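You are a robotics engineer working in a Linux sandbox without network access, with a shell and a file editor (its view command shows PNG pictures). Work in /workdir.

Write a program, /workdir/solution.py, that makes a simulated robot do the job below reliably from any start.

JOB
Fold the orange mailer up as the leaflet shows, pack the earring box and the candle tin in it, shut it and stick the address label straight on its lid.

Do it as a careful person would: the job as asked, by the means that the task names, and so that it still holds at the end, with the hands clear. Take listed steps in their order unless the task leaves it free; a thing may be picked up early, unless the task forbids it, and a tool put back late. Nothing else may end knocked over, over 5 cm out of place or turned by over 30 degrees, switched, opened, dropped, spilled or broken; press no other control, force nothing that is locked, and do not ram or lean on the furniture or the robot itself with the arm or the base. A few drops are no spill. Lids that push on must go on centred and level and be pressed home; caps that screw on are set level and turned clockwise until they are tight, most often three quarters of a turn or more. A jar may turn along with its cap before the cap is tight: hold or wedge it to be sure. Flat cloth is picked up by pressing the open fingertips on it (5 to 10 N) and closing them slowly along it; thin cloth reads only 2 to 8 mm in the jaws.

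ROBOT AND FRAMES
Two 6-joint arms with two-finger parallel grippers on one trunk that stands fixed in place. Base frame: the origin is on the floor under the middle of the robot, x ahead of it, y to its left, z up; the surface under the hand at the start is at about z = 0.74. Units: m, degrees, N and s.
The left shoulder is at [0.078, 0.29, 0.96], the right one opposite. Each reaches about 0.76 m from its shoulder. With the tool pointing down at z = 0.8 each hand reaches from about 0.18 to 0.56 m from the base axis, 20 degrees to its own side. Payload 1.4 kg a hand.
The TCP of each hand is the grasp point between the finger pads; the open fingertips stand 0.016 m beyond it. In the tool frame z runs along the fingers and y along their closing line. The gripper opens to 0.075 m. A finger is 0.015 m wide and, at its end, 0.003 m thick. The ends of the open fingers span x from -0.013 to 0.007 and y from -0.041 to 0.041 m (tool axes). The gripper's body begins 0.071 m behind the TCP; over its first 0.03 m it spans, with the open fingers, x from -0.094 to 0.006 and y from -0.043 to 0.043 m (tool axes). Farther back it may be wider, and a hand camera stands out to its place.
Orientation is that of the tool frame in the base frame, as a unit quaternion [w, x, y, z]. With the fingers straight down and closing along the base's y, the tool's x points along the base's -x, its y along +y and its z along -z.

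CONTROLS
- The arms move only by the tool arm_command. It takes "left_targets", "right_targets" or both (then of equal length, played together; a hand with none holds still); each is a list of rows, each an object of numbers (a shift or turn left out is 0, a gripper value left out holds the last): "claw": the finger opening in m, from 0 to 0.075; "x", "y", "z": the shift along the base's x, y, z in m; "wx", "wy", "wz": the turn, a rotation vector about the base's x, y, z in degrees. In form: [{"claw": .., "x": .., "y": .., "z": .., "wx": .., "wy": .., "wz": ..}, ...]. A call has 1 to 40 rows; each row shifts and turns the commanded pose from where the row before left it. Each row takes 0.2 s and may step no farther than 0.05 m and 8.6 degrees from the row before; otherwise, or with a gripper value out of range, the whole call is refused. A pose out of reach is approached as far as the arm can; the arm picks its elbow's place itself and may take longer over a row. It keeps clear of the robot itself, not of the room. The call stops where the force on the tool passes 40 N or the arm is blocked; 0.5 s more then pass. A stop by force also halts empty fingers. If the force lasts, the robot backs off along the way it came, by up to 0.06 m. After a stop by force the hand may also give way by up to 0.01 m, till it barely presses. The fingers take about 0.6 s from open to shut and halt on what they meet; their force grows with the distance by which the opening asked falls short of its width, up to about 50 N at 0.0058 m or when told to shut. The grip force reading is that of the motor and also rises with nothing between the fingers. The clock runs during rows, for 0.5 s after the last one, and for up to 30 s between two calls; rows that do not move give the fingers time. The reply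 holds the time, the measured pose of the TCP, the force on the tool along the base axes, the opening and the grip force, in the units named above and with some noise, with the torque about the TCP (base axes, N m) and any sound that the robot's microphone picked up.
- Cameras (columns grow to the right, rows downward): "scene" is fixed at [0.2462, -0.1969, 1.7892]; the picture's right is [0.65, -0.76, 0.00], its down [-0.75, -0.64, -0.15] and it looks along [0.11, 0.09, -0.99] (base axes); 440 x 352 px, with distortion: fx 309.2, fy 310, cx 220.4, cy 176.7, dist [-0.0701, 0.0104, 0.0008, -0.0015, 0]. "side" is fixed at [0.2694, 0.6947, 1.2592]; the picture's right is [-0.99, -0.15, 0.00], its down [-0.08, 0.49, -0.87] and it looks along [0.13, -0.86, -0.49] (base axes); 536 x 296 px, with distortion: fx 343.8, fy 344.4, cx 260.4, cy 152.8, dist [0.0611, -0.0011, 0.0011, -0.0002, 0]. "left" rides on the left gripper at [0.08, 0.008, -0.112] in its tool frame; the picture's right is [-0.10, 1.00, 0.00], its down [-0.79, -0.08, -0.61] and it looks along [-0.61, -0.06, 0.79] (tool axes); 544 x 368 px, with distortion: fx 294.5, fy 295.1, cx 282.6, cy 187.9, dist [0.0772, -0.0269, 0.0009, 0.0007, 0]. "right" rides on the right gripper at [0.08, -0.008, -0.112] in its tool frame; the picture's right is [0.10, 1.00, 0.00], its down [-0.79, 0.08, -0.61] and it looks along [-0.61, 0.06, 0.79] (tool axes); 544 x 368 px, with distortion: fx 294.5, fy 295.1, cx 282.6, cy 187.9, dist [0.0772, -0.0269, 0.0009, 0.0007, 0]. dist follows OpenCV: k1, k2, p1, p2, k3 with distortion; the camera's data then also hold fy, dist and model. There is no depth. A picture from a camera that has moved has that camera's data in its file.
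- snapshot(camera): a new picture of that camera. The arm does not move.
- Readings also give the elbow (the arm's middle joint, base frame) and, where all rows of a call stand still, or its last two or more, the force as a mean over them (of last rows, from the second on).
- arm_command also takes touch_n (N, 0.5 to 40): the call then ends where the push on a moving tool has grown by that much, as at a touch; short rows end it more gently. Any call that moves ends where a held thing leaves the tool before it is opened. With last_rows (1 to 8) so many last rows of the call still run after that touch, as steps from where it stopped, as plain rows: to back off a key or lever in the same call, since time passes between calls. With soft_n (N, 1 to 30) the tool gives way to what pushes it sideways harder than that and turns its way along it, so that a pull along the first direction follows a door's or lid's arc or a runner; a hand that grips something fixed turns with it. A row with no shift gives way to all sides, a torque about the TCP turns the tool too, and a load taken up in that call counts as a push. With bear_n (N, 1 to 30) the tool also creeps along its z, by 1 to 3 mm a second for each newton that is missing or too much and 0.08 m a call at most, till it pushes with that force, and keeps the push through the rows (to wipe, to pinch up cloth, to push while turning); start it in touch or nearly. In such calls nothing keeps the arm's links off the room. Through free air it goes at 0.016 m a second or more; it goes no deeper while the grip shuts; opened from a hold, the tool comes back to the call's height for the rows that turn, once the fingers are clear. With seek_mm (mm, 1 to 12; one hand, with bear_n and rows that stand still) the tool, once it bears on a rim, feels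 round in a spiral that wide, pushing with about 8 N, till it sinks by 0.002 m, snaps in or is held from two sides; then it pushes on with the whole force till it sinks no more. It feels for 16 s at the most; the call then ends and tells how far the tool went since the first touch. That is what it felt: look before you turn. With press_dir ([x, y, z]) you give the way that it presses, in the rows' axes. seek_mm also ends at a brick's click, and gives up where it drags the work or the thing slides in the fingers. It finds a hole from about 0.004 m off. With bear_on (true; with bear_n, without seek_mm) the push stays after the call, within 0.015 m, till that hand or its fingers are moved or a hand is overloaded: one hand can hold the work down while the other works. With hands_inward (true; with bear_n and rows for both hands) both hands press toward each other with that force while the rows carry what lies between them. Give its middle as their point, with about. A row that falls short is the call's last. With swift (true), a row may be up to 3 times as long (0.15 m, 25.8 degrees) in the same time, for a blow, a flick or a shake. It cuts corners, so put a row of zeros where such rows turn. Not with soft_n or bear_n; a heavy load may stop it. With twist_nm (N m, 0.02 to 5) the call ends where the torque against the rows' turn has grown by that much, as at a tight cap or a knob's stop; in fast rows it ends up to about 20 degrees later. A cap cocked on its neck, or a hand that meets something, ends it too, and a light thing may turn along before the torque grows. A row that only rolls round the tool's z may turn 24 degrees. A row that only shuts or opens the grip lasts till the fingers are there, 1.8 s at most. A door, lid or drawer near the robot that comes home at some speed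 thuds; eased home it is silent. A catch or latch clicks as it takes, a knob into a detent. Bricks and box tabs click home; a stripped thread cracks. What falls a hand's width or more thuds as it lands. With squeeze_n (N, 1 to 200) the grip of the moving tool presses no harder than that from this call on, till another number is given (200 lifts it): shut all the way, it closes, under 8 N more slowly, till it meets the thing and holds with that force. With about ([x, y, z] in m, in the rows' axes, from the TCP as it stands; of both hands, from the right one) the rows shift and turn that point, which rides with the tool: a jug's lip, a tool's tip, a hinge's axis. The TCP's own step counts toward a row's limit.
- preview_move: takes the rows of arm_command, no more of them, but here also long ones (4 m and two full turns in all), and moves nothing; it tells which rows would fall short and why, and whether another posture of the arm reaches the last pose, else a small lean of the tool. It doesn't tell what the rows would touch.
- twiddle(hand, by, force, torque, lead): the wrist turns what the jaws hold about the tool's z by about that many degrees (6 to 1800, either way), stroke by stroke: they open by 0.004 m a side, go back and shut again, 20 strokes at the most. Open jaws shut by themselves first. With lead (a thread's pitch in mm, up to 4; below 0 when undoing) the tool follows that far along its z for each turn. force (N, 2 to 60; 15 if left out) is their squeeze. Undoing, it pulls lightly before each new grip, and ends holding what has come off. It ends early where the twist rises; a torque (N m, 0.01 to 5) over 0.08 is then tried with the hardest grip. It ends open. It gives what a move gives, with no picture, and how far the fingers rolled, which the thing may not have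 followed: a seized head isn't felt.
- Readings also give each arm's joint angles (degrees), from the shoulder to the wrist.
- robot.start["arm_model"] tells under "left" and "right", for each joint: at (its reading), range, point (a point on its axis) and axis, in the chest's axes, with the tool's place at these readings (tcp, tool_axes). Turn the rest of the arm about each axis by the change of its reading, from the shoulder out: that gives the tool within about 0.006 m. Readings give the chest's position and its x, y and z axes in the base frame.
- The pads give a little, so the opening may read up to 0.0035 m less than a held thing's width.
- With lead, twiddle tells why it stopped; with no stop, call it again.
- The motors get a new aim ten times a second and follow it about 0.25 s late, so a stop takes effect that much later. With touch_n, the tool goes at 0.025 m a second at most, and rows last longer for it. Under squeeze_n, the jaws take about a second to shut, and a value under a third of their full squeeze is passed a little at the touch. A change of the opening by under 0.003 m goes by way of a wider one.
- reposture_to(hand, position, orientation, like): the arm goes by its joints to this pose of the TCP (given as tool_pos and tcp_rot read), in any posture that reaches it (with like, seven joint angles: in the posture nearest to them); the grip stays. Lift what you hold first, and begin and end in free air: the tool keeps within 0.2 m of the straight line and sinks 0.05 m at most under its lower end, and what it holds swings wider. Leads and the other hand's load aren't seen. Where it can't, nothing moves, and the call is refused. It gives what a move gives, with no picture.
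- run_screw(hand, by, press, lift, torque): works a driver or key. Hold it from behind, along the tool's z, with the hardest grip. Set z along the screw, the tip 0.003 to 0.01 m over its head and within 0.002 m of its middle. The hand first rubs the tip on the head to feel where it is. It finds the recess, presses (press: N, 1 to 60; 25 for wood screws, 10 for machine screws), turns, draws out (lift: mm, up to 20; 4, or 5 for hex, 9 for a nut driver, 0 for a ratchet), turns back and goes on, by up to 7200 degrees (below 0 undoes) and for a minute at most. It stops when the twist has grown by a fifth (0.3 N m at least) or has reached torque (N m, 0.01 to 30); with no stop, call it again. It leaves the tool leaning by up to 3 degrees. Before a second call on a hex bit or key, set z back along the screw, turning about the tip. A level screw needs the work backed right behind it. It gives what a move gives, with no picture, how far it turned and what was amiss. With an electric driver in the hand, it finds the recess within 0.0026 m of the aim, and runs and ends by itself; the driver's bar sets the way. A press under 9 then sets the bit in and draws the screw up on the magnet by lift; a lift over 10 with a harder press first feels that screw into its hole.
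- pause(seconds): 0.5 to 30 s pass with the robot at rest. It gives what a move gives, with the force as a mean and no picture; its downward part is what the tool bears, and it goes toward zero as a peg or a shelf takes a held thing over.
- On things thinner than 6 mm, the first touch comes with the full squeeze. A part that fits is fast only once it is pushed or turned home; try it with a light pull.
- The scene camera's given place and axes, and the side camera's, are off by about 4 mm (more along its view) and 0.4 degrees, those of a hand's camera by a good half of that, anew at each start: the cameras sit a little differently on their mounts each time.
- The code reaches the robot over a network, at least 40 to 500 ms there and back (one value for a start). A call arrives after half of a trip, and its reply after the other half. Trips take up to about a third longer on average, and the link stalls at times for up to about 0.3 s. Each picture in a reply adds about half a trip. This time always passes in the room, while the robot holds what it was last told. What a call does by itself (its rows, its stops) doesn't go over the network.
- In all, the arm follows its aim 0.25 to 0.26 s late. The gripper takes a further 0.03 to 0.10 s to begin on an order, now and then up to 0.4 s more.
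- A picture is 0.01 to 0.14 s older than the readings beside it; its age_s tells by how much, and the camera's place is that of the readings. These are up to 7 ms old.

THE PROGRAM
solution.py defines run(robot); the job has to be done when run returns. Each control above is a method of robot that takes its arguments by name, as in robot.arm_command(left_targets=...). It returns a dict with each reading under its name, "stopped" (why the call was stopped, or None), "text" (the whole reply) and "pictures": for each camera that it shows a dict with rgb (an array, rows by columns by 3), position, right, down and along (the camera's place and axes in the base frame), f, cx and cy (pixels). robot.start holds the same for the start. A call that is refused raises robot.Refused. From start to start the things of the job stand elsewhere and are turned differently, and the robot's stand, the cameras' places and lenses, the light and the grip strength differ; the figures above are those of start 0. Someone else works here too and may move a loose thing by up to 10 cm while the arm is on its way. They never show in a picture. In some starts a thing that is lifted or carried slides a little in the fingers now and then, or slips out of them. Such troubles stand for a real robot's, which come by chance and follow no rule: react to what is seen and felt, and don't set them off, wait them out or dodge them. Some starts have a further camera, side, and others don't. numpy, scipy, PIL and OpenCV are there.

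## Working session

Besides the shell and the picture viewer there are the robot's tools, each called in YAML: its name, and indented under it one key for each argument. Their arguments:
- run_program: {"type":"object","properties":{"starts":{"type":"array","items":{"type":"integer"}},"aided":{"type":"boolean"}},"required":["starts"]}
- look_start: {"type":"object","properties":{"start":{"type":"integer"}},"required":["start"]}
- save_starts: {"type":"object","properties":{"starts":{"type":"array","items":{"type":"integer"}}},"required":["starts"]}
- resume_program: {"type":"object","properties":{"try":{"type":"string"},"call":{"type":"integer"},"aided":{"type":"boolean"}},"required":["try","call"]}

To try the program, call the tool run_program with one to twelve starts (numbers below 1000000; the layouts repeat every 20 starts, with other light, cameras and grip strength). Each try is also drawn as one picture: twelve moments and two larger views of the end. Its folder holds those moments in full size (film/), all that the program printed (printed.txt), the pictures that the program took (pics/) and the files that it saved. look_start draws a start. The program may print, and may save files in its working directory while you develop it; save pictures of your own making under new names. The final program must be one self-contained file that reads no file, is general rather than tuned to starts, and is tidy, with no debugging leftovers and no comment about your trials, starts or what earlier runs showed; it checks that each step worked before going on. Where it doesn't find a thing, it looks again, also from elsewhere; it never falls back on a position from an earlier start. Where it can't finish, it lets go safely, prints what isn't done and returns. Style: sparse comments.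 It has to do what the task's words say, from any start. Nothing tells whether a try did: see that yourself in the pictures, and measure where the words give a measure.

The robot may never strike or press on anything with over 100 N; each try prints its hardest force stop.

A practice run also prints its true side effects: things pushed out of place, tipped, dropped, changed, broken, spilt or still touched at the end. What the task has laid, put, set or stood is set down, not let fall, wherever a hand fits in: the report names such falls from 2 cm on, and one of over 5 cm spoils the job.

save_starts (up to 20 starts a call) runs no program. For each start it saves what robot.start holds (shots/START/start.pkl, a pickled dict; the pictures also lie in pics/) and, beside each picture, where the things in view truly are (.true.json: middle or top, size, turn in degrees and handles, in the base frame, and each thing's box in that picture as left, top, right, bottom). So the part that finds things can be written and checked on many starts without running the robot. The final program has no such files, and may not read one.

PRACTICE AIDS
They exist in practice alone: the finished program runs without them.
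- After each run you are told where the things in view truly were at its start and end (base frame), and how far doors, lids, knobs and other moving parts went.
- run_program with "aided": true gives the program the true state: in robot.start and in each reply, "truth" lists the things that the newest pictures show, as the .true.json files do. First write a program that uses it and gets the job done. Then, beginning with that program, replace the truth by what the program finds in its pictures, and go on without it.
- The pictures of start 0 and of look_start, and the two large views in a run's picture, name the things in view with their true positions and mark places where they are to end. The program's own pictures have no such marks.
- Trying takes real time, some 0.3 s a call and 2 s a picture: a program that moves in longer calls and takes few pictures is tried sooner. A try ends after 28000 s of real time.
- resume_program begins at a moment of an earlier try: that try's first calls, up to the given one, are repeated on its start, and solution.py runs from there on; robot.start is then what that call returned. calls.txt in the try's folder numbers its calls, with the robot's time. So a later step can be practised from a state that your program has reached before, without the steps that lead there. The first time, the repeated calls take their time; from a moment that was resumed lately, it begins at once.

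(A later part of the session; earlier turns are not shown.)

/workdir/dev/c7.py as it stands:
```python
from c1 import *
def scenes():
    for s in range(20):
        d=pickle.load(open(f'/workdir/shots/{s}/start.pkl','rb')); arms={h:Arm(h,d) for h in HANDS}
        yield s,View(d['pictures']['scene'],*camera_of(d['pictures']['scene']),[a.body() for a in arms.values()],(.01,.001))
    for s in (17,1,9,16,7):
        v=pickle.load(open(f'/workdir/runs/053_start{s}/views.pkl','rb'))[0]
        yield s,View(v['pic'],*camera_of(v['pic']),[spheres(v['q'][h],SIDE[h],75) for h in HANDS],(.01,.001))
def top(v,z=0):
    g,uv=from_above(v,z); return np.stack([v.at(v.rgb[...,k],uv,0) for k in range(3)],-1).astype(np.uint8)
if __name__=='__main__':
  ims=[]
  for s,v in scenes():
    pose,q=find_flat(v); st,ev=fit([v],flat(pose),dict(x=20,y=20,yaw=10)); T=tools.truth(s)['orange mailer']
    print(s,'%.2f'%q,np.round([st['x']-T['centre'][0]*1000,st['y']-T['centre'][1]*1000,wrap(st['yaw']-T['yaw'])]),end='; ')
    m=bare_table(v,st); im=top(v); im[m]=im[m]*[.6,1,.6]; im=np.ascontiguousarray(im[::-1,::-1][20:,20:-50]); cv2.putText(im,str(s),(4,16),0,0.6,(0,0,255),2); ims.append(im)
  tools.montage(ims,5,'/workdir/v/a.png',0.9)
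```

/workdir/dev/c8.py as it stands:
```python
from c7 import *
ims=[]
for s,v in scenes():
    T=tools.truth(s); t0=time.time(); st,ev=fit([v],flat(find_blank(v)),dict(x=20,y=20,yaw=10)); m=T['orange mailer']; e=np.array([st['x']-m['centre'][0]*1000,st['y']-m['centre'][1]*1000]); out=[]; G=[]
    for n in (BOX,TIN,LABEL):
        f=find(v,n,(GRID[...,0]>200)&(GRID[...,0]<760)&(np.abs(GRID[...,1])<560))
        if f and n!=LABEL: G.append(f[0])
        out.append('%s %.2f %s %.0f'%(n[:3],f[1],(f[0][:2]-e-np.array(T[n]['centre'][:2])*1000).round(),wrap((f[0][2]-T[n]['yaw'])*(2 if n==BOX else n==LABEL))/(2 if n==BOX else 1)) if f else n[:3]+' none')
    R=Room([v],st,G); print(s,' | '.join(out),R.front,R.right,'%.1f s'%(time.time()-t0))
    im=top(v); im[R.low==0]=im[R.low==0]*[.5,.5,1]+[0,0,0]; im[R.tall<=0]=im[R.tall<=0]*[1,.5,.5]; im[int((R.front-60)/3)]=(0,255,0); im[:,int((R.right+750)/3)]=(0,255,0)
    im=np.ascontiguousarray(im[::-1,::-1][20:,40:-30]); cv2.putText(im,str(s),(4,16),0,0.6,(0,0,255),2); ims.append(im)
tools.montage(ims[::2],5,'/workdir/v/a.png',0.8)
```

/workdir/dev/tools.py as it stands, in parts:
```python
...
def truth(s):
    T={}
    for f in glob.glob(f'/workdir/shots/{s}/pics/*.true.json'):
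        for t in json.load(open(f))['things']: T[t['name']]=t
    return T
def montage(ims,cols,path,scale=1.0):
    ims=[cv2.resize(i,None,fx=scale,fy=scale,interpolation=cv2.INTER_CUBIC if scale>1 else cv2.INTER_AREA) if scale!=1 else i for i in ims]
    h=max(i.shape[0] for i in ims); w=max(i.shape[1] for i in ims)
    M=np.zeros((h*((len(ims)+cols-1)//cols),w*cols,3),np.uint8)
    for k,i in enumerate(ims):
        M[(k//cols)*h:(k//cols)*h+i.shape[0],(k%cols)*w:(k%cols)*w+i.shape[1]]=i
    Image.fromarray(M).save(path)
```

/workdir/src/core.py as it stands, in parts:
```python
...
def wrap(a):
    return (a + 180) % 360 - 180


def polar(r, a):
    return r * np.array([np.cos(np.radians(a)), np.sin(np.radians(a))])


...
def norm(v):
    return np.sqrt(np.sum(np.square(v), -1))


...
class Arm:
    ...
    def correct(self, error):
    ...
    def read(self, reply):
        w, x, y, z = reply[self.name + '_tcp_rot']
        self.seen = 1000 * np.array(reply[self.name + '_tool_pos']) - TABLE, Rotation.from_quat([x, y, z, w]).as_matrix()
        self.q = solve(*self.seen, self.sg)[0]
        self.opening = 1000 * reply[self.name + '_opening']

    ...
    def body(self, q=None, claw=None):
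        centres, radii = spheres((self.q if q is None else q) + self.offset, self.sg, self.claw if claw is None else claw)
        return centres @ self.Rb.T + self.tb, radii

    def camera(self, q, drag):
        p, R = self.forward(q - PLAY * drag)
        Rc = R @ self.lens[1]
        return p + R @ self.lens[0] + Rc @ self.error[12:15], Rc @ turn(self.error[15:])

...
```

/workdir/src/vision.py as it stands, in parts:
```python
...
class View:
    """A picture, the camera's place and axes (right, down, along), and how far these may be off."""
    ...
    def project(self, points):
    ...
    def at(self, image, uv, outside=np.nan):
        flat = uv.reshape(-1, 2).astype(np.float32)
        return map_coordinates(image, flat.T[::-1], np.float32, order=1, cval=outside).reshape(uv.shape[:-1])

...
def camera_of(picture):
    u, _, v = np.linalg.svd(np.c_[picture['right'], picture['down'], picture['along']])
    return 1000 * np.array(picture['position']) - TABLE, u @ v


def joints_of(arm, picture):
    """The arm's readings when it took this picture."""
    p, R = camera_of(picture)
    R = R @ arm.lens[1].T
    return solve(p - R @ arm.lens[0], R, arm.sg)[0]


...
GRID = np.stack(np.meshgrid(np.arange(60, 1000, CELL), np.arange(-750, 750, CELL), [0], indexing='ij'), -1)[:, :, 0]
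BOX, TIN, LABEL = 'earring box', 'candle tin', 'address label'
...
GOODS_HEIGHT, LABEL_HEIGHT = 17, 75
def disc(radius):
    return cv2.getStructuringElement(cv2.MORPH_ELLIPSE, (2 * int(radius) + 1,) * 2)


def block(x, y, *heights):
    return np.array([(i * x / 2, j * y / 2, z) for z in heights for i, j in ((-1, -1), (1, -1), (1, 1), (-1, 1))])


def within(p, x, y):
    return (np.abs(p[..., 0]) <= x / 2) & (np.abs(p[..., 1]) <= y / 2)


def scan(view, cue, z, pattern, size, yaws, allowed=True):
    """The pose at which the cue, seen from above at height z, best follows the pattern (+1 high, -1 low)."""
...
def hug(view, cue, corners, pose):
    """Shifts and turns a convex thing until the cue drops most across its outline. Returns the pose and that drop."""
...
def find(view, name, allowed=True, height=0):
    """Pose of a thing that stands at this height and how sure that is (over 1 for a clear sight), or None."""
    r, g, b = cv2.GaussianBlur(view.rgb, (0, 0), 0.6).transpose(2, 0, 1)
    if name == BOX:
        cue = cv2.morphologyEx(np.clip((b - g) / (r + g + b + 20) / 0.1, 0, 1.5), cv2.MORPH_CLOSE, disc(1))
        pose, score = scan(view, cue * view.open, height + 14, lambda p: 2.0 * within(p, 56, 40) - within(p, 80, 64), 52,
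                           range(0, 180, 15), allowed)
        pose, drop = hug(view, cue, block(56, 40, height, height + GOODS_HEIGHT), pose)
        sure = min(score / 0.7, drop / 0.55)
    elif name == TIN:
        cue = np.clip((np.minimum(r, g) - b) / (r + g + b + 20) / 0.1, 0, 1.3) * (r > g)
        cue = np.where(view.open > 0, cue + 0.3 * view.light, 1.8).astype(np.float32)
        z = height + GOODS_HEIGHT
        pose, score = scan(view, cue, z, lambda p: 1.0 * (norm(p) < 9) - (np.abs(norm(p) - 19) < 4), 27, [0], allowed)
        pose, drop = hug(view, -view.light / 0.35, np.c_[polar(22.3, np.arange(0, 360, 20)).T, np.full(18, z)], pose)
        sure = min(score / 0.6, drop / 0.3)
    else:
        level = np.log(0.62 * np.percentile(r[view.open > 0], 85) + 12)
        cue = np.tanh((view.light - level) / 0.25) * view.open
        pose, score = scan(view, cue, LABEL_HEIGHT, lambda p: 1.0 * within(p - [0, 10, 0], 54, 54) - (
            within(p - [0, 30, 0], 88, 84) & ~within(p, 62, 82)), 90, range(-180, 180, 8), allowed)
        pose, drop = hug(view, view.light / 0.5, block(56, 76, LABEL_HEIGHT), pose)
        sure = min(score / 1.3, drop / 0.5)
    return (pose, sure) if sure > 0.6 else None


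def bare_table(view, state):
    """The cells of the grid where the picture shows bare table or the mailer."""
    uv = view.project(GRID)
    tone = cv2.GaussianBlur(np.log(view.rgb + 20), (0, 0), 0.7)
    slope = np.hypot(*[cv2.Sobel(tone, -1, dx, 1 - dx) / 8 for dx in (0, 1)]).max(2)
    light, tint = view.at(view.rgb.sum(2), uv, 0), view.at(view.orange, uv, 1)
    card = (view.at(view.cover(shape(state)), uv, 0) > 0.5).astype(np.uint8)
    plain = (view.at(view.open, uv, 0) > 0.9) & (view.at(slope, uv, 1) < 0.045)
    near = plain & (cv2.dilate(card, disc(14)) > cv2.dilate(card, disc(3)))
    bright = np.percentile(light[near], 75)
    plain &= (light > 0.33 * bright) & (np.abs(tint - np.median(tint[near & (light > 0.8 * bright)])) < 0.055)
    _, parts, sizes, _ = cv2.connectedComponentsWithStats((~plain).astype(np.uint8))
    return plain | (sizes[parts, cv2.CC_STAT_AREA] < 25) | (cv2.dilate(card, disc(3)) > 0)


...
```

```bash
cd /workdir/dev; sed -i 's/g,uv=from_above(v,z);/uv=v.project(GRID+[0,0,z]);/' c7.py; python c8.py
```

```text
0 ear none | can 1.59 [1. 1.] 0 | add 1.46 [ 1. -2.] -0 207.0 -567.0 0.5 s
1 ear 1.43 [-1.  1.] -0 | can none | add none 324.0 -420.0 0.5 s
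2 ear 1.48 [1. 1.] -0 | can none | add 1.47 [0. 0.] 0 264.0 -441.0 0.5 s
3 ear 1.47 [1. 3.] 0 | can none | add 0.82 [-287.  282.] -130 60.0 -525.0 0.5 s
4 ear 0.93 [-0.  1.] -1 | can 1.63 [1. 3.] 0 | add 1.45 [-2. -4.] -1 327.0 -528.0 0.5 s
5 ear none | can none | add 0.65 [-110.  421.] -127 177.0 -528.0 0.5 s
6 ear 1.31 [ 0. -0.] 1 | can 1.62 [ 0. -0.] 0 | add 1.46 [2. 1.] -0 207.0 -426.0 0.5 s
7 ear 1.37 [-0. -1.] -1 | can 1.73 [ 0. -1.] 0 | add 1.23 [1. 0.] 1 219.0 -573.0 0.5 s
8 ear 1.36 [1. 0.] 1 | can 1.66 [2. 2.] 0 | add none 261.0 -528.0 0.5 s
9 ear 1.46 [6. 0.] -1 | can 1.82 [ 7. -1.] 0 | add 1.46 [ 3. -3.] -1 363.0 -576.0 0.5 s
10 ear 1.39 [1. 1.] 0 | can 1.37 [1. 0.] 0 | add 1.43 [0. 1.] 0 255.0 -480.0 0.5 s
11 ear none | can 0.64 [-3. -7.] 0 | add 1.38 [ 2. -0.] 0 180.0 243.0 0.5 s
12 ear 1.37 [1. 3.] 0 | can none | add 1.46 [-3. -3.] -0 216.0 -171.0 0.5 s
13 ear 0.81 [0. 6.] -0 | can 1.11 [ 142. -272.] 0 | add 1.46 [ 1. -5.] -0 270.0 -432.0 0.5 s
14 ear none | can none | add 1.47 [-1. -3.] -0 258.0 -435.0 0.5 s
15 ear none | can 1.50 [3. 1.] 0 | add 0.69 [-114. -175.] -114 210.0 -417.0 0.5 s
16 ear 0.69 [ 1. -0.] 1 | can none | add 0.95 [-2. 15.] -88 60.0 -471.0 0.5 s
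17 ear 1.01 [-1.  2.] -1 | can none | add 1.44 [-0. -2.] 0 258.0 -486.0 0.5 s
18 ear 1.39 [0. 1.] -1 | can 1.58 [1. 2.] 0 | add 1.45 [0. 0.] -0 321.0 -525.0 0.5 s
19 ear none | can 1.68 [2. 0.] 0 | add none 210.0 -429.0 0.5 s
17 ear 1.29 [-1.  2.] -0 | can none | add 1.41 [-0. -2.] 0 258.0 -486.0 0.5 s
1 ear 0.81 [-1.  1.] -1 | can none | add 1.37 [-0. -0.] -0 327.0 -420.0 0.5 s
9 ear 1.46 [3. 0.] -1 | can 1.81 [ 4. -1.] 0 | add 1.46 [-0. -3.] -1 363.0 -576.0 0.5 s
16 ear none | can 1.86 [ 1. -1.] 0 | add 1.46 [-0.  2.] 0 60.0 -471.0 0.5 s
7 ear 1.38 [-0. -1.] -1 | can 1.74 [ 0. -1.] 0 | add none 219.0 -573.0 0.5 s
```

View /workdir/v/a.png

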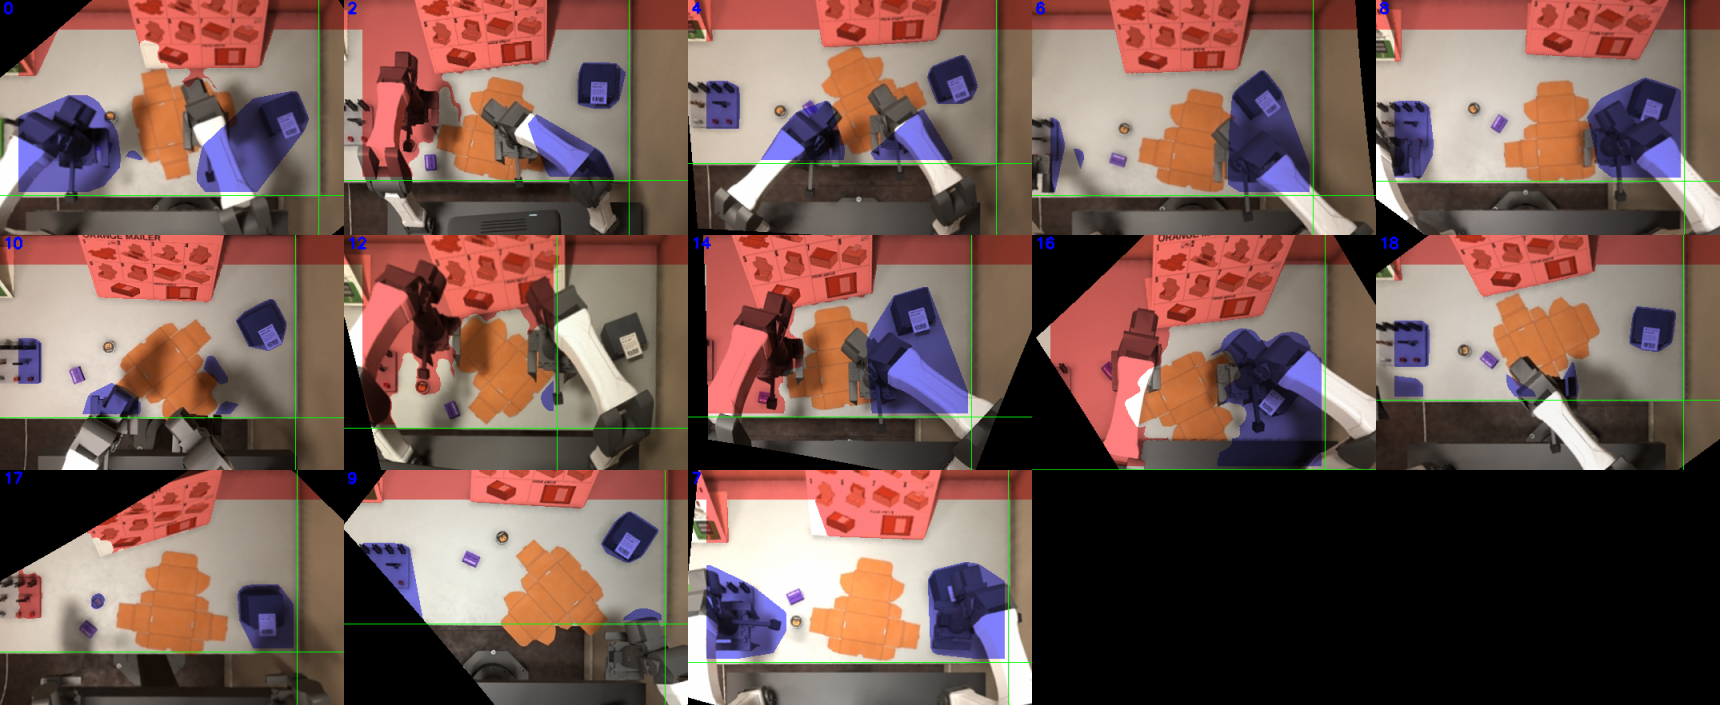

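```bash
cd /workdir; grep -l -i "drag\|pin" runs/01*/solution.py runs/00*/solution.py; for r in 014 015; do echo "=== $r"; cat runs/${r}_*/solution.py; cat runs/${r}_*/printed.txt | cut -c1-200 | head -30; done; cd dev; python -c "
import tools,numpy as np
for s in range(20):
    T=tools.truth(s); f=lambda n:(np.round(np.array(T[n]['centre'][:2])*1000).astype(int).tolist(),round(T[n]['yaw'])) if n in T else None
    print(s,f('orange mailer'),f('earring box'),f('candle tin'),f('address label'))
print([n for n in T if 'orange' not in n])
import pickle,glob
L=pickle.load(open(glob.glob('/workdir/runs/052*/log.pkl')[0],'rb'))
print([(c,list(r['pictures'])) for c,r,_,_ in L[:8]])
"
```

```text
runs/015_start17/solution.py
=== 014
import sys; sys.path.insert(0,'/workdir/dev')
from lab3 import *
def run(robot):
    L=Lab(robot); L.setup(0.376,-0.01,-97,OFF17)
    try:
        A=tilt(75,15,-40); B=tilt(0,35,-8)
        L.mv(right=[((100,-80,150),tilt(60,15,-20),2),((20,-28,40),A,2),((20,-28,15),A)],left=[((-200,100,150),B,40,1),((-133,168,60),),((-133,168,15),)],settle=True)
        L.mv(right=[((20,-28,5),N,N,N,N,25),(N,N,N,N,(0,0,-12))],left=[((-133,168,3),N,N,N,N,25),(N,N,N,N,(0,0,-2))],hold=2)
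        L.mv(left=[((-118,168,3),N,N,N,(0,0,-2)),(N,N,N,N,(5,0,-1))],hold=2,tag='push')
        L.see('left')
        L.mv(left=[((-116,168,22),N,N,N,(4,0,0),50),((-100,168,28),N,N,N,(1,0,0),50)],hold=2,tag='lift')
        L.see('left')
        L.mv(left=[((-84,168,25),N,N,N,(1,0,0),50)],hold=2,tag='in')
        L.see('left')
        L.mv(left=[((-130,168,60),)],hold=2)
        L.see('left','side')
    finally: L.save()
4  l cmd [-133  168   15] at [-134.6  167.9   14.5] F [ 1 -1  0] op 39.9
4  r cmd [ 20 -28  15] at [ 22.8 -28.6  13.4] F [-1  0 -1] op 2.0
5  l cmd [-133  168    3] at [-134.8  168.9    5. ] F [ 0 -2  7] op 39.9
5  r cmd [ 20 -28   5] at [ 21.4 -31.    4.1] F [ 0 -3 15] op 2.0
6 push l cmd [-118  168    3] at [-106.1  168.6    6.5] F [-3 -3  2] op 40.2
   7 SEE [2. 2. 1.] yaw -2 tilt 0 
8 lift l cmd [-100  168   28] at [-97.1 167.3  22.5] F [-1 -2  0] op 40.2
   9 SEE [2. 2. 1.] yaw -2 tilt 0 lliwi=1
10 in l cmd [-84 168  25] at [-79.  170.1  27.3] F [-2 -3  1] op 40.2
   11 SEE [2. 2. 1.] yaw -2 tilt 0 lliwi=1
12  l cmd [-130  168   60] at [-132.1  168.6   55.4] F [ 1  2 -1] op 40.2
   14 SEE [2. 2. 1.] yaw -2 tilt 0 lliwi=1
=== 015
import sys; sys.path.insert(0,'/workdir/dev')
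from lab3 import *
def run(robot):
    L=Lab(robot); L.setup(0.376,-0.01,-97,OFF17)
    def pin(h,m,t,z,F=0,v=0.15):
        c=np.array([0.376,-0.01])*(1-t)+np.array([0.385,-0.06])*t
        p=np.r_[c,TABLE+z]+rz(-97*(1-t))@np.r_[m,0]/1000
        d=p[:2]-[0.06,SIDE[h]*0.3]
        return Way(p,tilt(np.degrees(np.arctan2(d[1],d[0]))-90,np.clip((np.hypot(*d)-0.36)*170,10,40)),0.002,0,(0,0,-F),v)
    P={'left':(-60,150),'right':(85,-80)}
    try:
        L.move({h:[pin(h,P[h],0,0.1),pin(h,P[h],0,0.015)] for h in HANDS}); L.settle(*HANDS)
        L.move({h:[pin(h,P[h],0,0.003,0,0.03),pin(h,P[h],0,0.003,7,0.03)]+[pin(h,P[h],t,0.003,7,0.08) for t in np.linspace(0.1,1,10)] for h in HANDS})
        for h in HANDS: print(h,L.arms[h].force,(L.arms[h].tip()-pin(h,P[h],1,0.003).tip)*1000)
        L.move({h:[pin(h,P[h],1,0.003,0,0.05),pin(h,P[h],1,0.06)] for h in HANDS})
        L.setup(0.385,-0.06,0); L.track('side')
        A=tilt(-120,20,-20)
        for roll,F,v in ((0,8,60),(-5,8,60),(0,14,60),(5,14,150),(-5,14,150)):
            B=tilt(-90,0,-roll)
            L.mv(left=[((-20,40,40),A,2,0,N,150),((-20,40,15),)],right=[((35,-122,40),B,40,-1,N,150),((35,-122,12),)],settle='right')
            L.mv(left=[((-20,40,3),N,N,N,N,30),(N,N,N,N,(0,0,-18))],right=[((35,-122,0),N,N,N,N,30),(N,N,N,N,(0,0,-2))])
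            L.mv(right=[((35,-108,0),N,N,N,(0,0,-2)),(N,N,N,N,(0,F,-1))],hold=1,tag='push')
            L.mv(right=[((35,-106,15),N,N,N,(0,F,0),v),((35,-92,35),N,N,N,(0,3,0),v)],hold=1,tag='lift')
            T=L.see('right')
            if T.get('orange mailer front wall',{}).get('now',0)>8: break
            L.mv(left=[((-20,40,20),)],right=[((35,-122,40),)]); L.track('side')
    finally: L.save()
left [3.  0.8 3.7] [22.34397961  5.22765211  0.70556548]
right [-4.  -1.9  8.6] [-43.80788375 -13.08187276  -5.0661044 ]
   7 SEE [-18.  16.   2.] yaw -27 tilt 0 
11  l cmd [-20  40  15] at [-17.5  41.5  13.3] F [0 0 1] op 2.0
11  r cmd [  35 -122   12] at [  35.8 -122.6   12.4] F [-1 -1  1] op 40.0
12  l cmd [-20  40   3] at [-19.8  43.1   5.1] F [-2  1 21] op 1.6
12  r cmd [  35 -122    0] at [  34.9 -124.    -1.4] F [1 1 6] op 40.0
13 push r cmd [  35 -108    0] at [ 46.9 -68.8   3. ] F [ 0  0 -1] op 40.0
14 lift r cmd [ 35 -92  35] at [ 41.1 -75.5  37.6] F [ 1  0 -1] op 40.0
   15 SEE [0. 0. 2.] yaw +0 tilt 0 
16  l cmd [-20  40  20] at [-18.9  43.   16.3] F [-1  1 -1] op 2.1
16  r cmd [  35 -122   40] at [  37.1 -120.6   38.6] F [ 1  2 -1] op 40.0
   17 SEE [-0.  1.  2.] yaw +0 tilt 0 
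19  l cmd [-20  40  15] at [-16.4  44.   14.4] F [0 1 1] op 2.1
19  r cmd [  35 -122   12] at [  34.7 -121.7   11.1] F [ 0  1 -1] op 40.0
20  l cmd [-20  40   3] at [-17.7  44.9   4.6] F [-4  1 21] op 1.5
20  r cmd [  35 -122    0] at [  33.1 -125.3   -4. ] F [0 0 2] op 40.0
21 push r cmd [  35 -108    0] at [  34.7 -109.    -2.5] F [ 2 -5  0] op 40.4
22 lift r cmd [ 35 -92  35] at [ 41.3 -77.4  38.5] F [-1 -1 -1] op 40.0
   23 SEE [0. 0. 2.] yaw +0 tilt 0 fw=1
24  l cmd [-20  40  20] at [-18.2  43.9  16.8] F [-1  0 -1] op 2.4
24  r cmd [  35 -122   40] at [  36.  -120.3   39.3] F [ 0  1 -1] op 40.0
   25 SEE [-0.  1.  2.] yaw +0 tilt 0 fw=1
26  l cmd [-20  40  15] at [-14.1  43.7  17.2] F [-1  0  2] op 2.4
26  r cmd [  35 -122   12] at [  35.  -121.4   12.5] F [0 0 2] op 40.0
27  l cmd [-20  40   3] at [-14.5  43.8   4.8] F [ 0  2 20] op 1.5
27  r cmd [  35 -122    0] at [  34.7 -122.3   -1.5] F [1 0 5] op 40.0
28 push r cmd [  35 -108    0] at [ 55.3 -36.6  10.2] F [0 0 0] op 40.0
29 lift r cmd [ 35 -92  35] at [ 39.8 -75.   38.9] F [ 0  0 -1] op 40.0
   30 SEE [0. 0. 2.] yaw +0 tilt 0 
0 ([478, -7], -167) ([396, 225], 75) ([500, 194], -84) ([456, -447], -67)
1 ([514, 15], 38) ([492, 439], -172) ([510, 315], 132) ([574, -257], -78)
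2 ([384, 85], -102) ([327, 313], -176) ([391, 391], 168) ([556, -298], -92)
3 ([395, -127], 54) ([526, 298], 3) ([352, 142], -50) ([501, -370], -57)
4 ([487, -67], -65) ([509, 159], -143) ([500, 270], -48) ([563, -369], -68)
5 ([326, -79], -56) ([432, 186], 62) ([411, 350], 77) ([332, -368], -114)
6 ([348, 20], -101) ([346, 303], 72) ([461, 278], 61) ([534, -235], -52)
7 ([339, -36], -99) ([455, 224], 114) ([361, 219], 85) ([435, -358], -76)
8 ([375, -60], -86) ([475, 165], 147) ([529, 257], 33) ([500, -362], -108)
9 ([498, -190], 43) ([601, 150], -114) ([680, 36], 120) ([633, -391], -123)
10 ([466, 25], 129) ([421, 339], -159) ([525, 221], -77) ([562, -357], -62)
11 ([372, 114], -136) ([343, 383], 75) ([485, 355], 147) ([455, -201], -94)
12 ([407, -6], -42) ([275, 220], 23) ([358, 330], 79) ([485, -417], -69)
13 ([394, 19], -64) ([353, 428], -166) ([437, 301], -103) ([590, -266], -105)
14 ([407, 51], -81) ([326, 330], -99) ([434, 349], 16) ([583, -211], -74)
15 ([467, 162], 137) ([267, 236], -10) ([346, 429], 27) ([414, -314], -91)
16 ([362, 62], 117) ([428, 333], -140) ([497, 241], -52) ([298, -234], -129)
17 ([376, -10], -97) ([351, 301], -130) ([451, 268], -139) ([388, -325], -88)
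18 ([509, 44], -155) ([462, 196], -129) ([495, 286], -175) ([524, -390], -97)
19 ([467, 64], 93) ([345, 287], -114) ([440, 401], -119) ([467, -214], -97)
['earring box', 'candle tin', 'address label']
[('arm_command', []), ('arm_command', []), ('arm_command', []), ('snapshot', ['left']), ('arm_command', []), ('snapshot', ['left']), ('arm_command', []), ('snapshot', ['left'])]
```

```bash
cd /workdir/dev; cat c4.py | head -40; cat > c9.py <<'E'
from c7 import *
E=pickle.load(open('err.pkl','rb')); ims=[]
for s in (17,1,9,16,7):
    V=pickle.load(open(f'/workdir/runs/053_start{s}/views.pkl','rb')); T=tools.truth(s); d=pickle.load(open(f'/workdir/shots/{s}/start.pkl','rb')); arms={h:Arm(h,d) for h in HANDS}
    for k,h in enumerate(HANDS): arms[h].correct(E[s][h] if isinstance(E[s],dict) else E[s][k])
    for v in V:
        h=v['cam']; bodies=[arms[k].body(v['q'][k],v['op'][k]*1000) for k in HANDS]
        w=View(v['pic'],*(camera_of(v['pic']) if h=='scene' else arms[h].camera(joints_of(arms[h],v['pic']),v['drag'][h])),bodies,(.7,.12)); out=[]
        for n in (BOX,TIN,LABEL):
            c=np.array(T[n]['centre'])*1000-TABLE; uv=w.project(c[None]); vis=w.at(w.open,uv,0)[0]>0.5 and (c-w.p)@w.R[:,2]>50
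            f=find(w,n,(GRID[...,0]>200)&(GRID[...,0]<760)&(np.abs(GRID[...,1])<560))
            if f or vis: out.append(n[:3]+(' vis%.0f '%norm(c-w.p) if vis else ' NOTVIS ')+('%.2f %s %.0f'%(f[1],(f[0][:2]-c[:2]).round(),wrap((f[0][2]-T[n]['yaw'])*(2 if n==BOX else n==LABEL))/(2 if n==BOX else 1)) if f else 'NONE'))
            if vis and (not f or norm(f[0][:2]-c[:2])>25):
                r=int(70*w.f[0]/norm(c-w.p)); im=cv2.getRectSubPix(w.rgb.astype(np.uint8),(2*r,2*r),tuple(uv[0].tolist())); im=cv2.resize(im,(160,160),interpolation=cv2.INTER_CUBIC); cv2.putText(im,'%d %s %s'%(s,h[0],n[:3]),(2,12),0,.45,(0,0,255),1); ims.append(im)
        if out: print(s,h[0],' | '.join(out))
tools.montage(ims,10,'/workdir/v/a.png')
E
python c9.py
```

```text
from c1 import *
keep={}
for s in (17,1,9,16,7):
    V=pickle.load(open(f'/workdir/runs/053_start{s}/views.pkl','rb')); st0=pickle.load(open(f'/workdir/shots/{s}/start.pkl','rb'))
    arms={h:Arm(h,st0) for h in HANDS}
    bodies=lambda v:[arms[h].body(v['q'][h],v['op'][h]*1000) for h in HANDS]
    sc=View(V[0]['pic'],*camera_of(V[0]['pic']),bodies(V[0]),(0.01,0.001)); st,ev=fit([sc],flat(find_flat(sc)[0]),dict(x=20,y=20,yaw=10)); pose=np.array([st[k] for k in('x','y','yaw')]); S=[]
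    for v in V[1:]:
        a=arms[v['cam']]; q=joints_of(a,v['pic']); w=View(v['pic'],*a.camera(q,v['drag'][a.name]),bodies(v),(25,5))
        _,ev=fit([w],st,{},(30,22,15,10,6,4,2.5,2,2)); f,n=sum(ev['found'].values()),sum(ev['sought'].values())
        if f>90 and f>0.7*n: S.append((a,q,v['drag'][a.name],w,weight_of(ev)))
        else: print('   drop',f,n)
    for sub in (S[::2],S[1::2],S):
        t0=time.time(); p2,mis=calibrate(list(arms.values()),sub,pose); R,t=place(p2); R=R@rz(-pose[2]); E=[]
        for x in S:
            if len(sub)<len(S) and any(x is y for y in sub): continue
            a,q,d,w,_=x; p,Rc=a.camera(q,d); e=p-R@(w.p-place(pose)[1])-t; E.append(e+np.cross(np.radians(unturn(Rc@(R@w.R).T)),a.forward(q)[0]-p))
        print(s,len(sub),'mis %.2f t %.1f'%(mis,time.time()-t0),p2,tools.truth(s)['orange mailer']['centre'],'tip',np.sqrt((np.array(E)**2).mean(0)))
    for a in arms.values(): print('    ',a.error)
    sc.slack=np.repeat([5,.4],3); fit([sc],flat(p2),{},(15,8,4,2.5,2)); keep[s]=({h:a.error for h,a in arms.items()},sc.p,sc.R,p2)
pickle.dump(keep,open('err.pkl','wb'))Traceback (most recent call last):
  File "/workdir/dev/c9.py", line 5, in <module>
    for k,h in enumerate(HANDS): arms[h].correct(E[s][h] if isinstance(E[s],dict) else E[s][k])
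                                 ~~~~~~~~~~~~~~~^^^^^^^^^^^^^^^^^^^^^^^^^^^^^^^^^^^^^^^^^^^^^^^
  File "/workdir/src/core.py", line 246, in correct
    self.error, self.offset, self.Rb = error, error[:6], turn(error[9:12])
                                              ~~~~~^^^^
KeyError: slice(None, 6, None)
```

```bash
cd /workdir/dev; sed -i 's/E\[s\]\[h\] if isinstance(E\[s\],dict) else E\[s\]\[k\]/E[s][0][h]/; s/camera_of(v\[.pic.\]) if h==.scene./E[s][1:3] if h=="scene"/' c9.py; python c9.py
```

```text
17 s ear vis1080 1.28 [-4.  1.] -0 | can vis1051 NONE | add vis1123 1.41 [-2. -2.] 0
17 l ear vis380 1.61 [-3.  2.] -0 | can vis411 1.88 [-3.  1.] 0
17 r ear vis759 NONE | add NOTVIS 0.98 [-92. 414.] 179
17 l add vis458 NONE
17 l add vis572 1.41 [-1. -2.] -1
17 l add NOTVIS 0.97 [113. 532.] -76
17 l add vis382 NONE
17 l can vis448 1.79 [-2. -1.] 0 | add NOTVIS 0.73 [228. 306.] -75
17 l add vis439 1.43 [-1. -2.] -0
17 r can vis485 NONE
17 r add NOTVIS 0.80 [-32. 323.] 171
17 r can NOTVIS 0.64 [ 266. -262.] 0
17 r ear vis640 1.28 [-2.  3.] 2 | add NOTVIS 0.70 [-136.  418.] 166
17 r ear vis564 0.61 [ 6. -6.] -1 | can vis564 1.77 [-3.  1.] 0
17 r can vis507 NONE
17 r add vis499 NONE
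1 s can vis1049 1.62 [2. 1.] 0 | add vis1135 1.37 [3. 1.] 0
1 l ear vis481 1.52 [3. 4.] 0 | can vis445 NONE
1 l can vis386 NONE | add NOTVIS 0.61 [-158.  416.] 167
1 l can vis381 NONE
1 l add vis618 1.44 [ 4. -0.] 0
1 l add NOTVIS 0.65 [ 11. 163.] -103
1 r ear vis548 NONE | can vis440 NONE | add NOTVIS 0.65 [-134.  357.] 127
1 r add NOTVIS 0.82 [-144.  321.] 138
1 r ear vis754 NONE | can vis635 NONE
1 r add NOTVIS 0.77 [-143.  336.] 119
1 r can vis525 NONE | add NOTVIS 0.64 [-64. 305.] 46
1 r add vis490 1.46 [3. 0.] -0
1 r can vis450 NONE
1 r can vis453 NONE
9 s ear vis1097 1.46 [ 0. -3.] -1 | can vis1128 1.82 [ 1. -4.] 0 | add vis1183 1.46 [-2. -5.] -0
9 r can vis679 NONE | add NOTVIS 0.68 [-315.  223.] -78
9 l add vis505 1.47 [-3. -4.] -0
9 l can NOTVIS 1.54 [-0. -4.] 0 | add NOTVIS 0.62 [-119.  216.] 19
9 l add vis503 1.48 [-0. -7.] -1
9 l add vis551 1.49 [-2. -4.] -1
9 l ear vis517 NONE | add NOTVIS 0.63 [-319.  368.] -85
9 l add NOTVIS 0.62 [-278.  266.] -89
9 l add vis498 1.48 [-2. -4.] -0
9 r ear vis466 0.69 [-1. -6.] -1 | can vis417 NONE
9 r add NOTVIS 0.66 [-179.  239.] 129
9 r ear vis639 0.63 [ 7. -8.] -33 | can vis646 1.18 [-383. -305.] 0 | add vis551 1.42 [-1. -2.] 0
9 r add NOTVIS 0.61 [-246.  111.] 170
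9 r ear vis565 1.33 [ 1. -1.] -3
9 r can vis486 NONE | add vis597 NONE
16 s can vis1069 1.83 [ 4. -0.] 0 | add vis1079 1.47 [3. 1.] 0
16 l ear vis419 1.50 [2. 2.] 0 | can NOTVIS 1.14 [1. 1.] 0
16 r add vis318 1.37 [4. 1.] -0
16 l ear vis481 1.11 [ 2. -0.] 1
16 l ear vis330 NONE | add vis583 1.42 [ 3. -4.] -1
16 l can vis391 NONE | add vis501 1.30 [0. 5.] 177
16 l can NOTVIS 0.83 [-264.  -42.] 0 | add vis435 1.48 [2. 3.] 0
16 l can vis530 NONE
16 r can vis568 NONE | add vis279 NONE
16 r ear vis537 1.15 [3. 2.] 4 | can vis490 NONE
16 r ear vis540 NONE
16 r ear vis581 1.13 [4. 4.] 5
16 r can vis552 NONE | add NOTVIS 0.79 [171. 270.] 99
16 r ear vis650 1.07 [4. 3.] 4 | add vis278 NONE
16 r ear vis488 0.65 [-5. -8.] 1
16 r ear vis546 1.22 [4. 2.] 3
7 s ear vis1130 1.38 [4. 3.] -1 | can vis1102 1.75 [5. 3.] 0
7 r can vis693 NONE | add NOTVIS 0.67 [304. 668.] 67
7 l add vis590 1.18 [7. 6.] 0
7 l can vis270 1.96 [4. 2.] 0 | add vis672 1.02 [7. 2.] -0
7 l add vis493 NONE
7 l add vis589 1.20 [8. 2.] -2
7 l add vis494 1.24 [10.  2.] -1
7 r can vis617 NONE | add NOTVIS 0.72 [-97. 386.] 163
7 r ear vis484 1.10 [4. 4.] 1
7 r ear vis640 1.17 [5. 8.] -6
7 r can NOTVIS 0.73 [ 342. -353.] 0
7 r ear vis621 0.71 [3. 4.] 55 | can vis582 NONE
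7 r ear vis436 0.69 [-2. -5.] 90 | can vis418 NONE
7 r ear vis560 1.30 [5. 6.] 2 | can vis510 1.75 [4. 4.] 0
```

View /workdir/v/a.png

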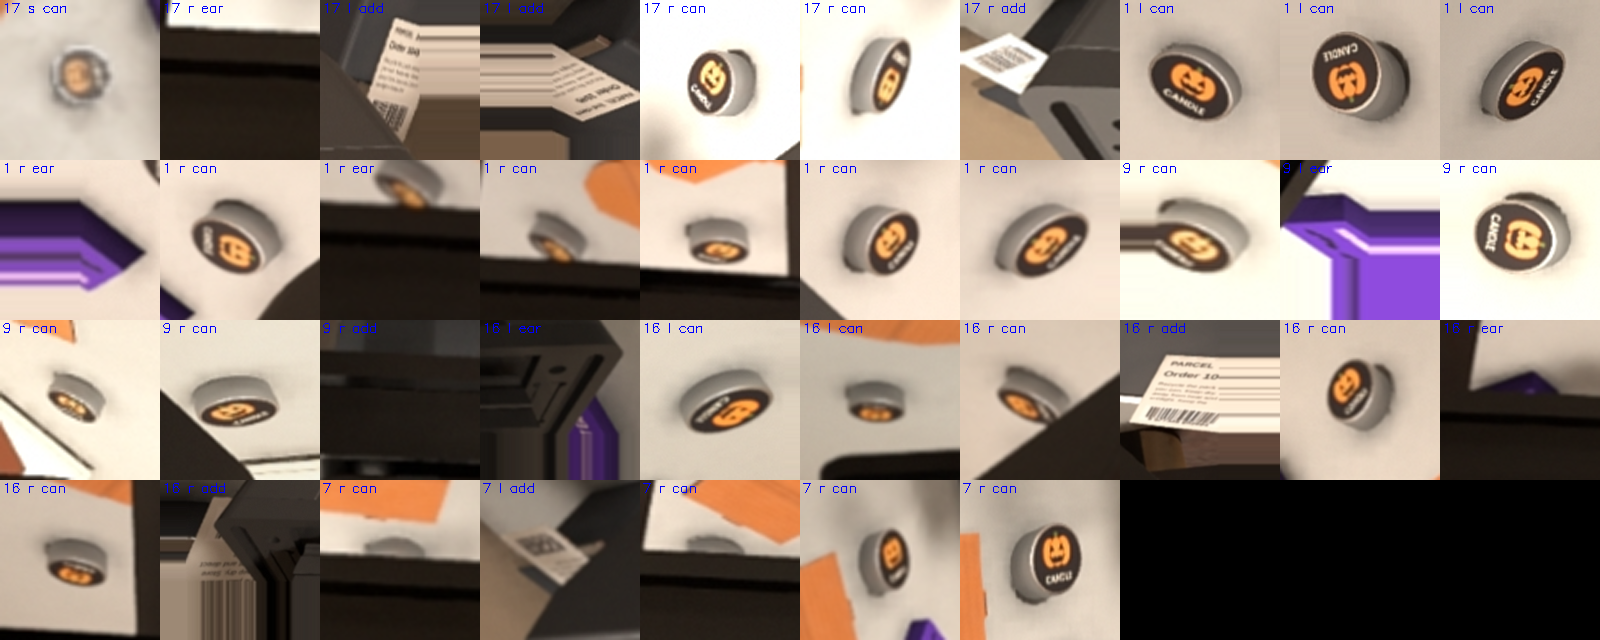

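```bash
cd /workdir; python - <<'E'
s=open('src/vision.py').read()
a=s.index("    r, g, b = cv2.GaussianBlur(view.rgb, (0, 0), 0.6).transpose(2, 0, 1)\n    if name == BOX:")
b=s.index("def bare_table")
s=s[:a]+'''    r, g, b = cv2.GaussianBlur(view.rgb, (0, 0), 0.6).transpose(2, 0, 1)
    z = LABEL_HEIGHT if name == LABEL else height + GOODS_HEIGHT
    allowed = allowed & (cv2.erode(view.at(view.open, view.project(GRID + [0, 0, z]), 0), disc(4)) > 0.5)
    white = np.percentile(r[view.open > 0], 85)
    if name == BOX:
        cue = cv2.morphologyEx(np.clip((b - g) / (r + g + b + 20) / 0.1, 0, 1.5), cv2.MORPH_CLOSE, disc(1))
        pose, score = scan(view, cue * view.open, z - 3, lambda p: 2.0 * within(p, 56, 40) - within(p, 80, 64), 52,
                           range(0, 180, 15), allowed)
        pose, drop = hug(view, cue, block(56, 40, height, z), pose)
        sure = min(score / 0.7, drop / 0.55)
    elif name == TIN:
        mean = lambda cue, low, high: cv2.filter2D(view.at(cue, view.project(GRID + [0, 0, z]), np.median(cue)), -1,
                                                   ring(low, high))
        red = (r - b) / white
        # a bright orange picture on a dark disc with a paler rim
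        score = np.min([(mean(red, 0, 10) - mean(red, 17, 22)) / 0.16, (mean(view.light, 0, 10) - mean(view.light, 17, 21)) / 0.3,
                        (mean(view.light, 27, 33) - mean(view.light, 17, 21)) / 0.3], 0) * allowed
        pose = GRID[np.unravel_index(score.argmax(), score.shape)]
        pose, drop = hug(view, -view.light / 0.35, np.c_[polar(22.3, np.arange(0, 360, 20)).T, np.full(18, z)], pose)
        sure = min(score.max(), drop / 0.3)
    else:
        cue = np.tanh((view.light - np.log(0.62 * white + 12)) / 0.25) * view.open
        pose, score = scan(view, cue, z, lambda p: 1.0 * within(p - [0, 10, 0], 54, 54) - (
            within(p - [0, 30, 0], 88, 84) & ~within(p, 62, 82)), 90, range(-180, 180, 8), allowed)
        pose, drop = hug(view, view.light / 0.5, block(56, 76, z), pose)
        sure = min(score / 1.3, drop / 0.5)
    return (pose, sure) if sure > 0.6 else None


'''+s[b:]
s=s.replace('''def block(''','''def ring(low, high):
    r = norm(GRID[:25, :25] - GRID[12, 12])
    kernel = ((r >= low) & (r <= high)).astype(np.float32)
    return kernel / kernel.sum()


def block(''')
open('src/vision.py','w').write(s)
E
cd dev; python c9.py | tr '|' '\n' | grep -o "can.*" | awk '{printf "%s; ",$0}'; echo; python c8.py | cut -d'|' -f2 | awk '{printf "%s; ",$0}'
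```

```text
can vis1051 0.82 [-3.  0.] 0 ; can vis411 2.21 [-3.  1.] 0; can vis448 2.28 [-2. -1.] 0 ; can vis485 1.46 [-3. -1.] 0; can vis564 1.77 [-3.  1.] 0; can vis507 1.54 [-3. -0.] 0; can vis1049 0.97 [2. 1.] 0 ; can vis445 2.41 [3. 2.] 0; can vis386 2.24 [1. 0.] 0 ; can vis381 2.65 [2. 0.] 0; can vis440 1.78 [0. 2.] 0 ; can vis635 NONE; can vis525 1.51 [2. 1.] 0 ; can vis450 2.13 [0. 1.] 0; can vis453 2.26 [2. 0.] 0; can vis1128 1.53 [ 1. -4.] 0 ; can vis679 1.28 [-1. -2.] 0 ; can NOTVIS 1.23 [-345. -211.] 0 ; can vis417 1.63 [ 0. -4.] 0; can vis646 0.98 [ 0. -4.] 0 ; can vis486 1.64 [ 2. -4.] 0 ; can vis1069 1.94 [ 4. -0.] 0 ; can vis391 2.47 [4. 1.] 0 ; can vis530 1.43 [6. 2.] 0; can vis568 0.61 [4. 2.] 0 ; can vis490 2.27 [3. 1.] 0; can vis552 1.58 [5. 2.] 0 ; can vis1102 0.99 [5. 3.] 0; can vis693 NONE ; can vis270 2.32 [4. 2.] 0 ; can vis617 NONE ; can NOTVIS 0.62 [ 343. -324.] 0; can vis582 2.01 [4. 4.] 0; can vis418 2.56 [3. 4.] 0; can vis510 2.38 [4. 4.] 0; 
 can 1.20 [1. 1.] 0 ;  can none ;  can none ;  can none ;  can 1.47 [1. 3.] 0 ;  can none ;  can 0.99 [ 0. -0.] 0 ;  can 0.98 [ 0. -1.] 0 ;  can 1.26 [2. 2.] 0 ;  can 1.59 [ 7. -1.] 0 ;  can 1.06 [1. 0.] 0 ;  can none ;  can none ;  can none ;  can none ;  can 1.04 [3. 1.] 0 ;  can none ;  can 1.11 [ 8. -5.] 0 ;  can 1.18 [1. 2.] 0 ;  can 1.45 [2. 0.] 0 ;  can 0.79 [-1.  2.] 0 ;  can 1.00 [ 0. -1.] 0 ;  can 1.59 [ 4. -1.] 0 ;  can 1.95 [ 1. -1.] 0 ;  can 0.99 [ 0. -1.] 0 ; 
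```

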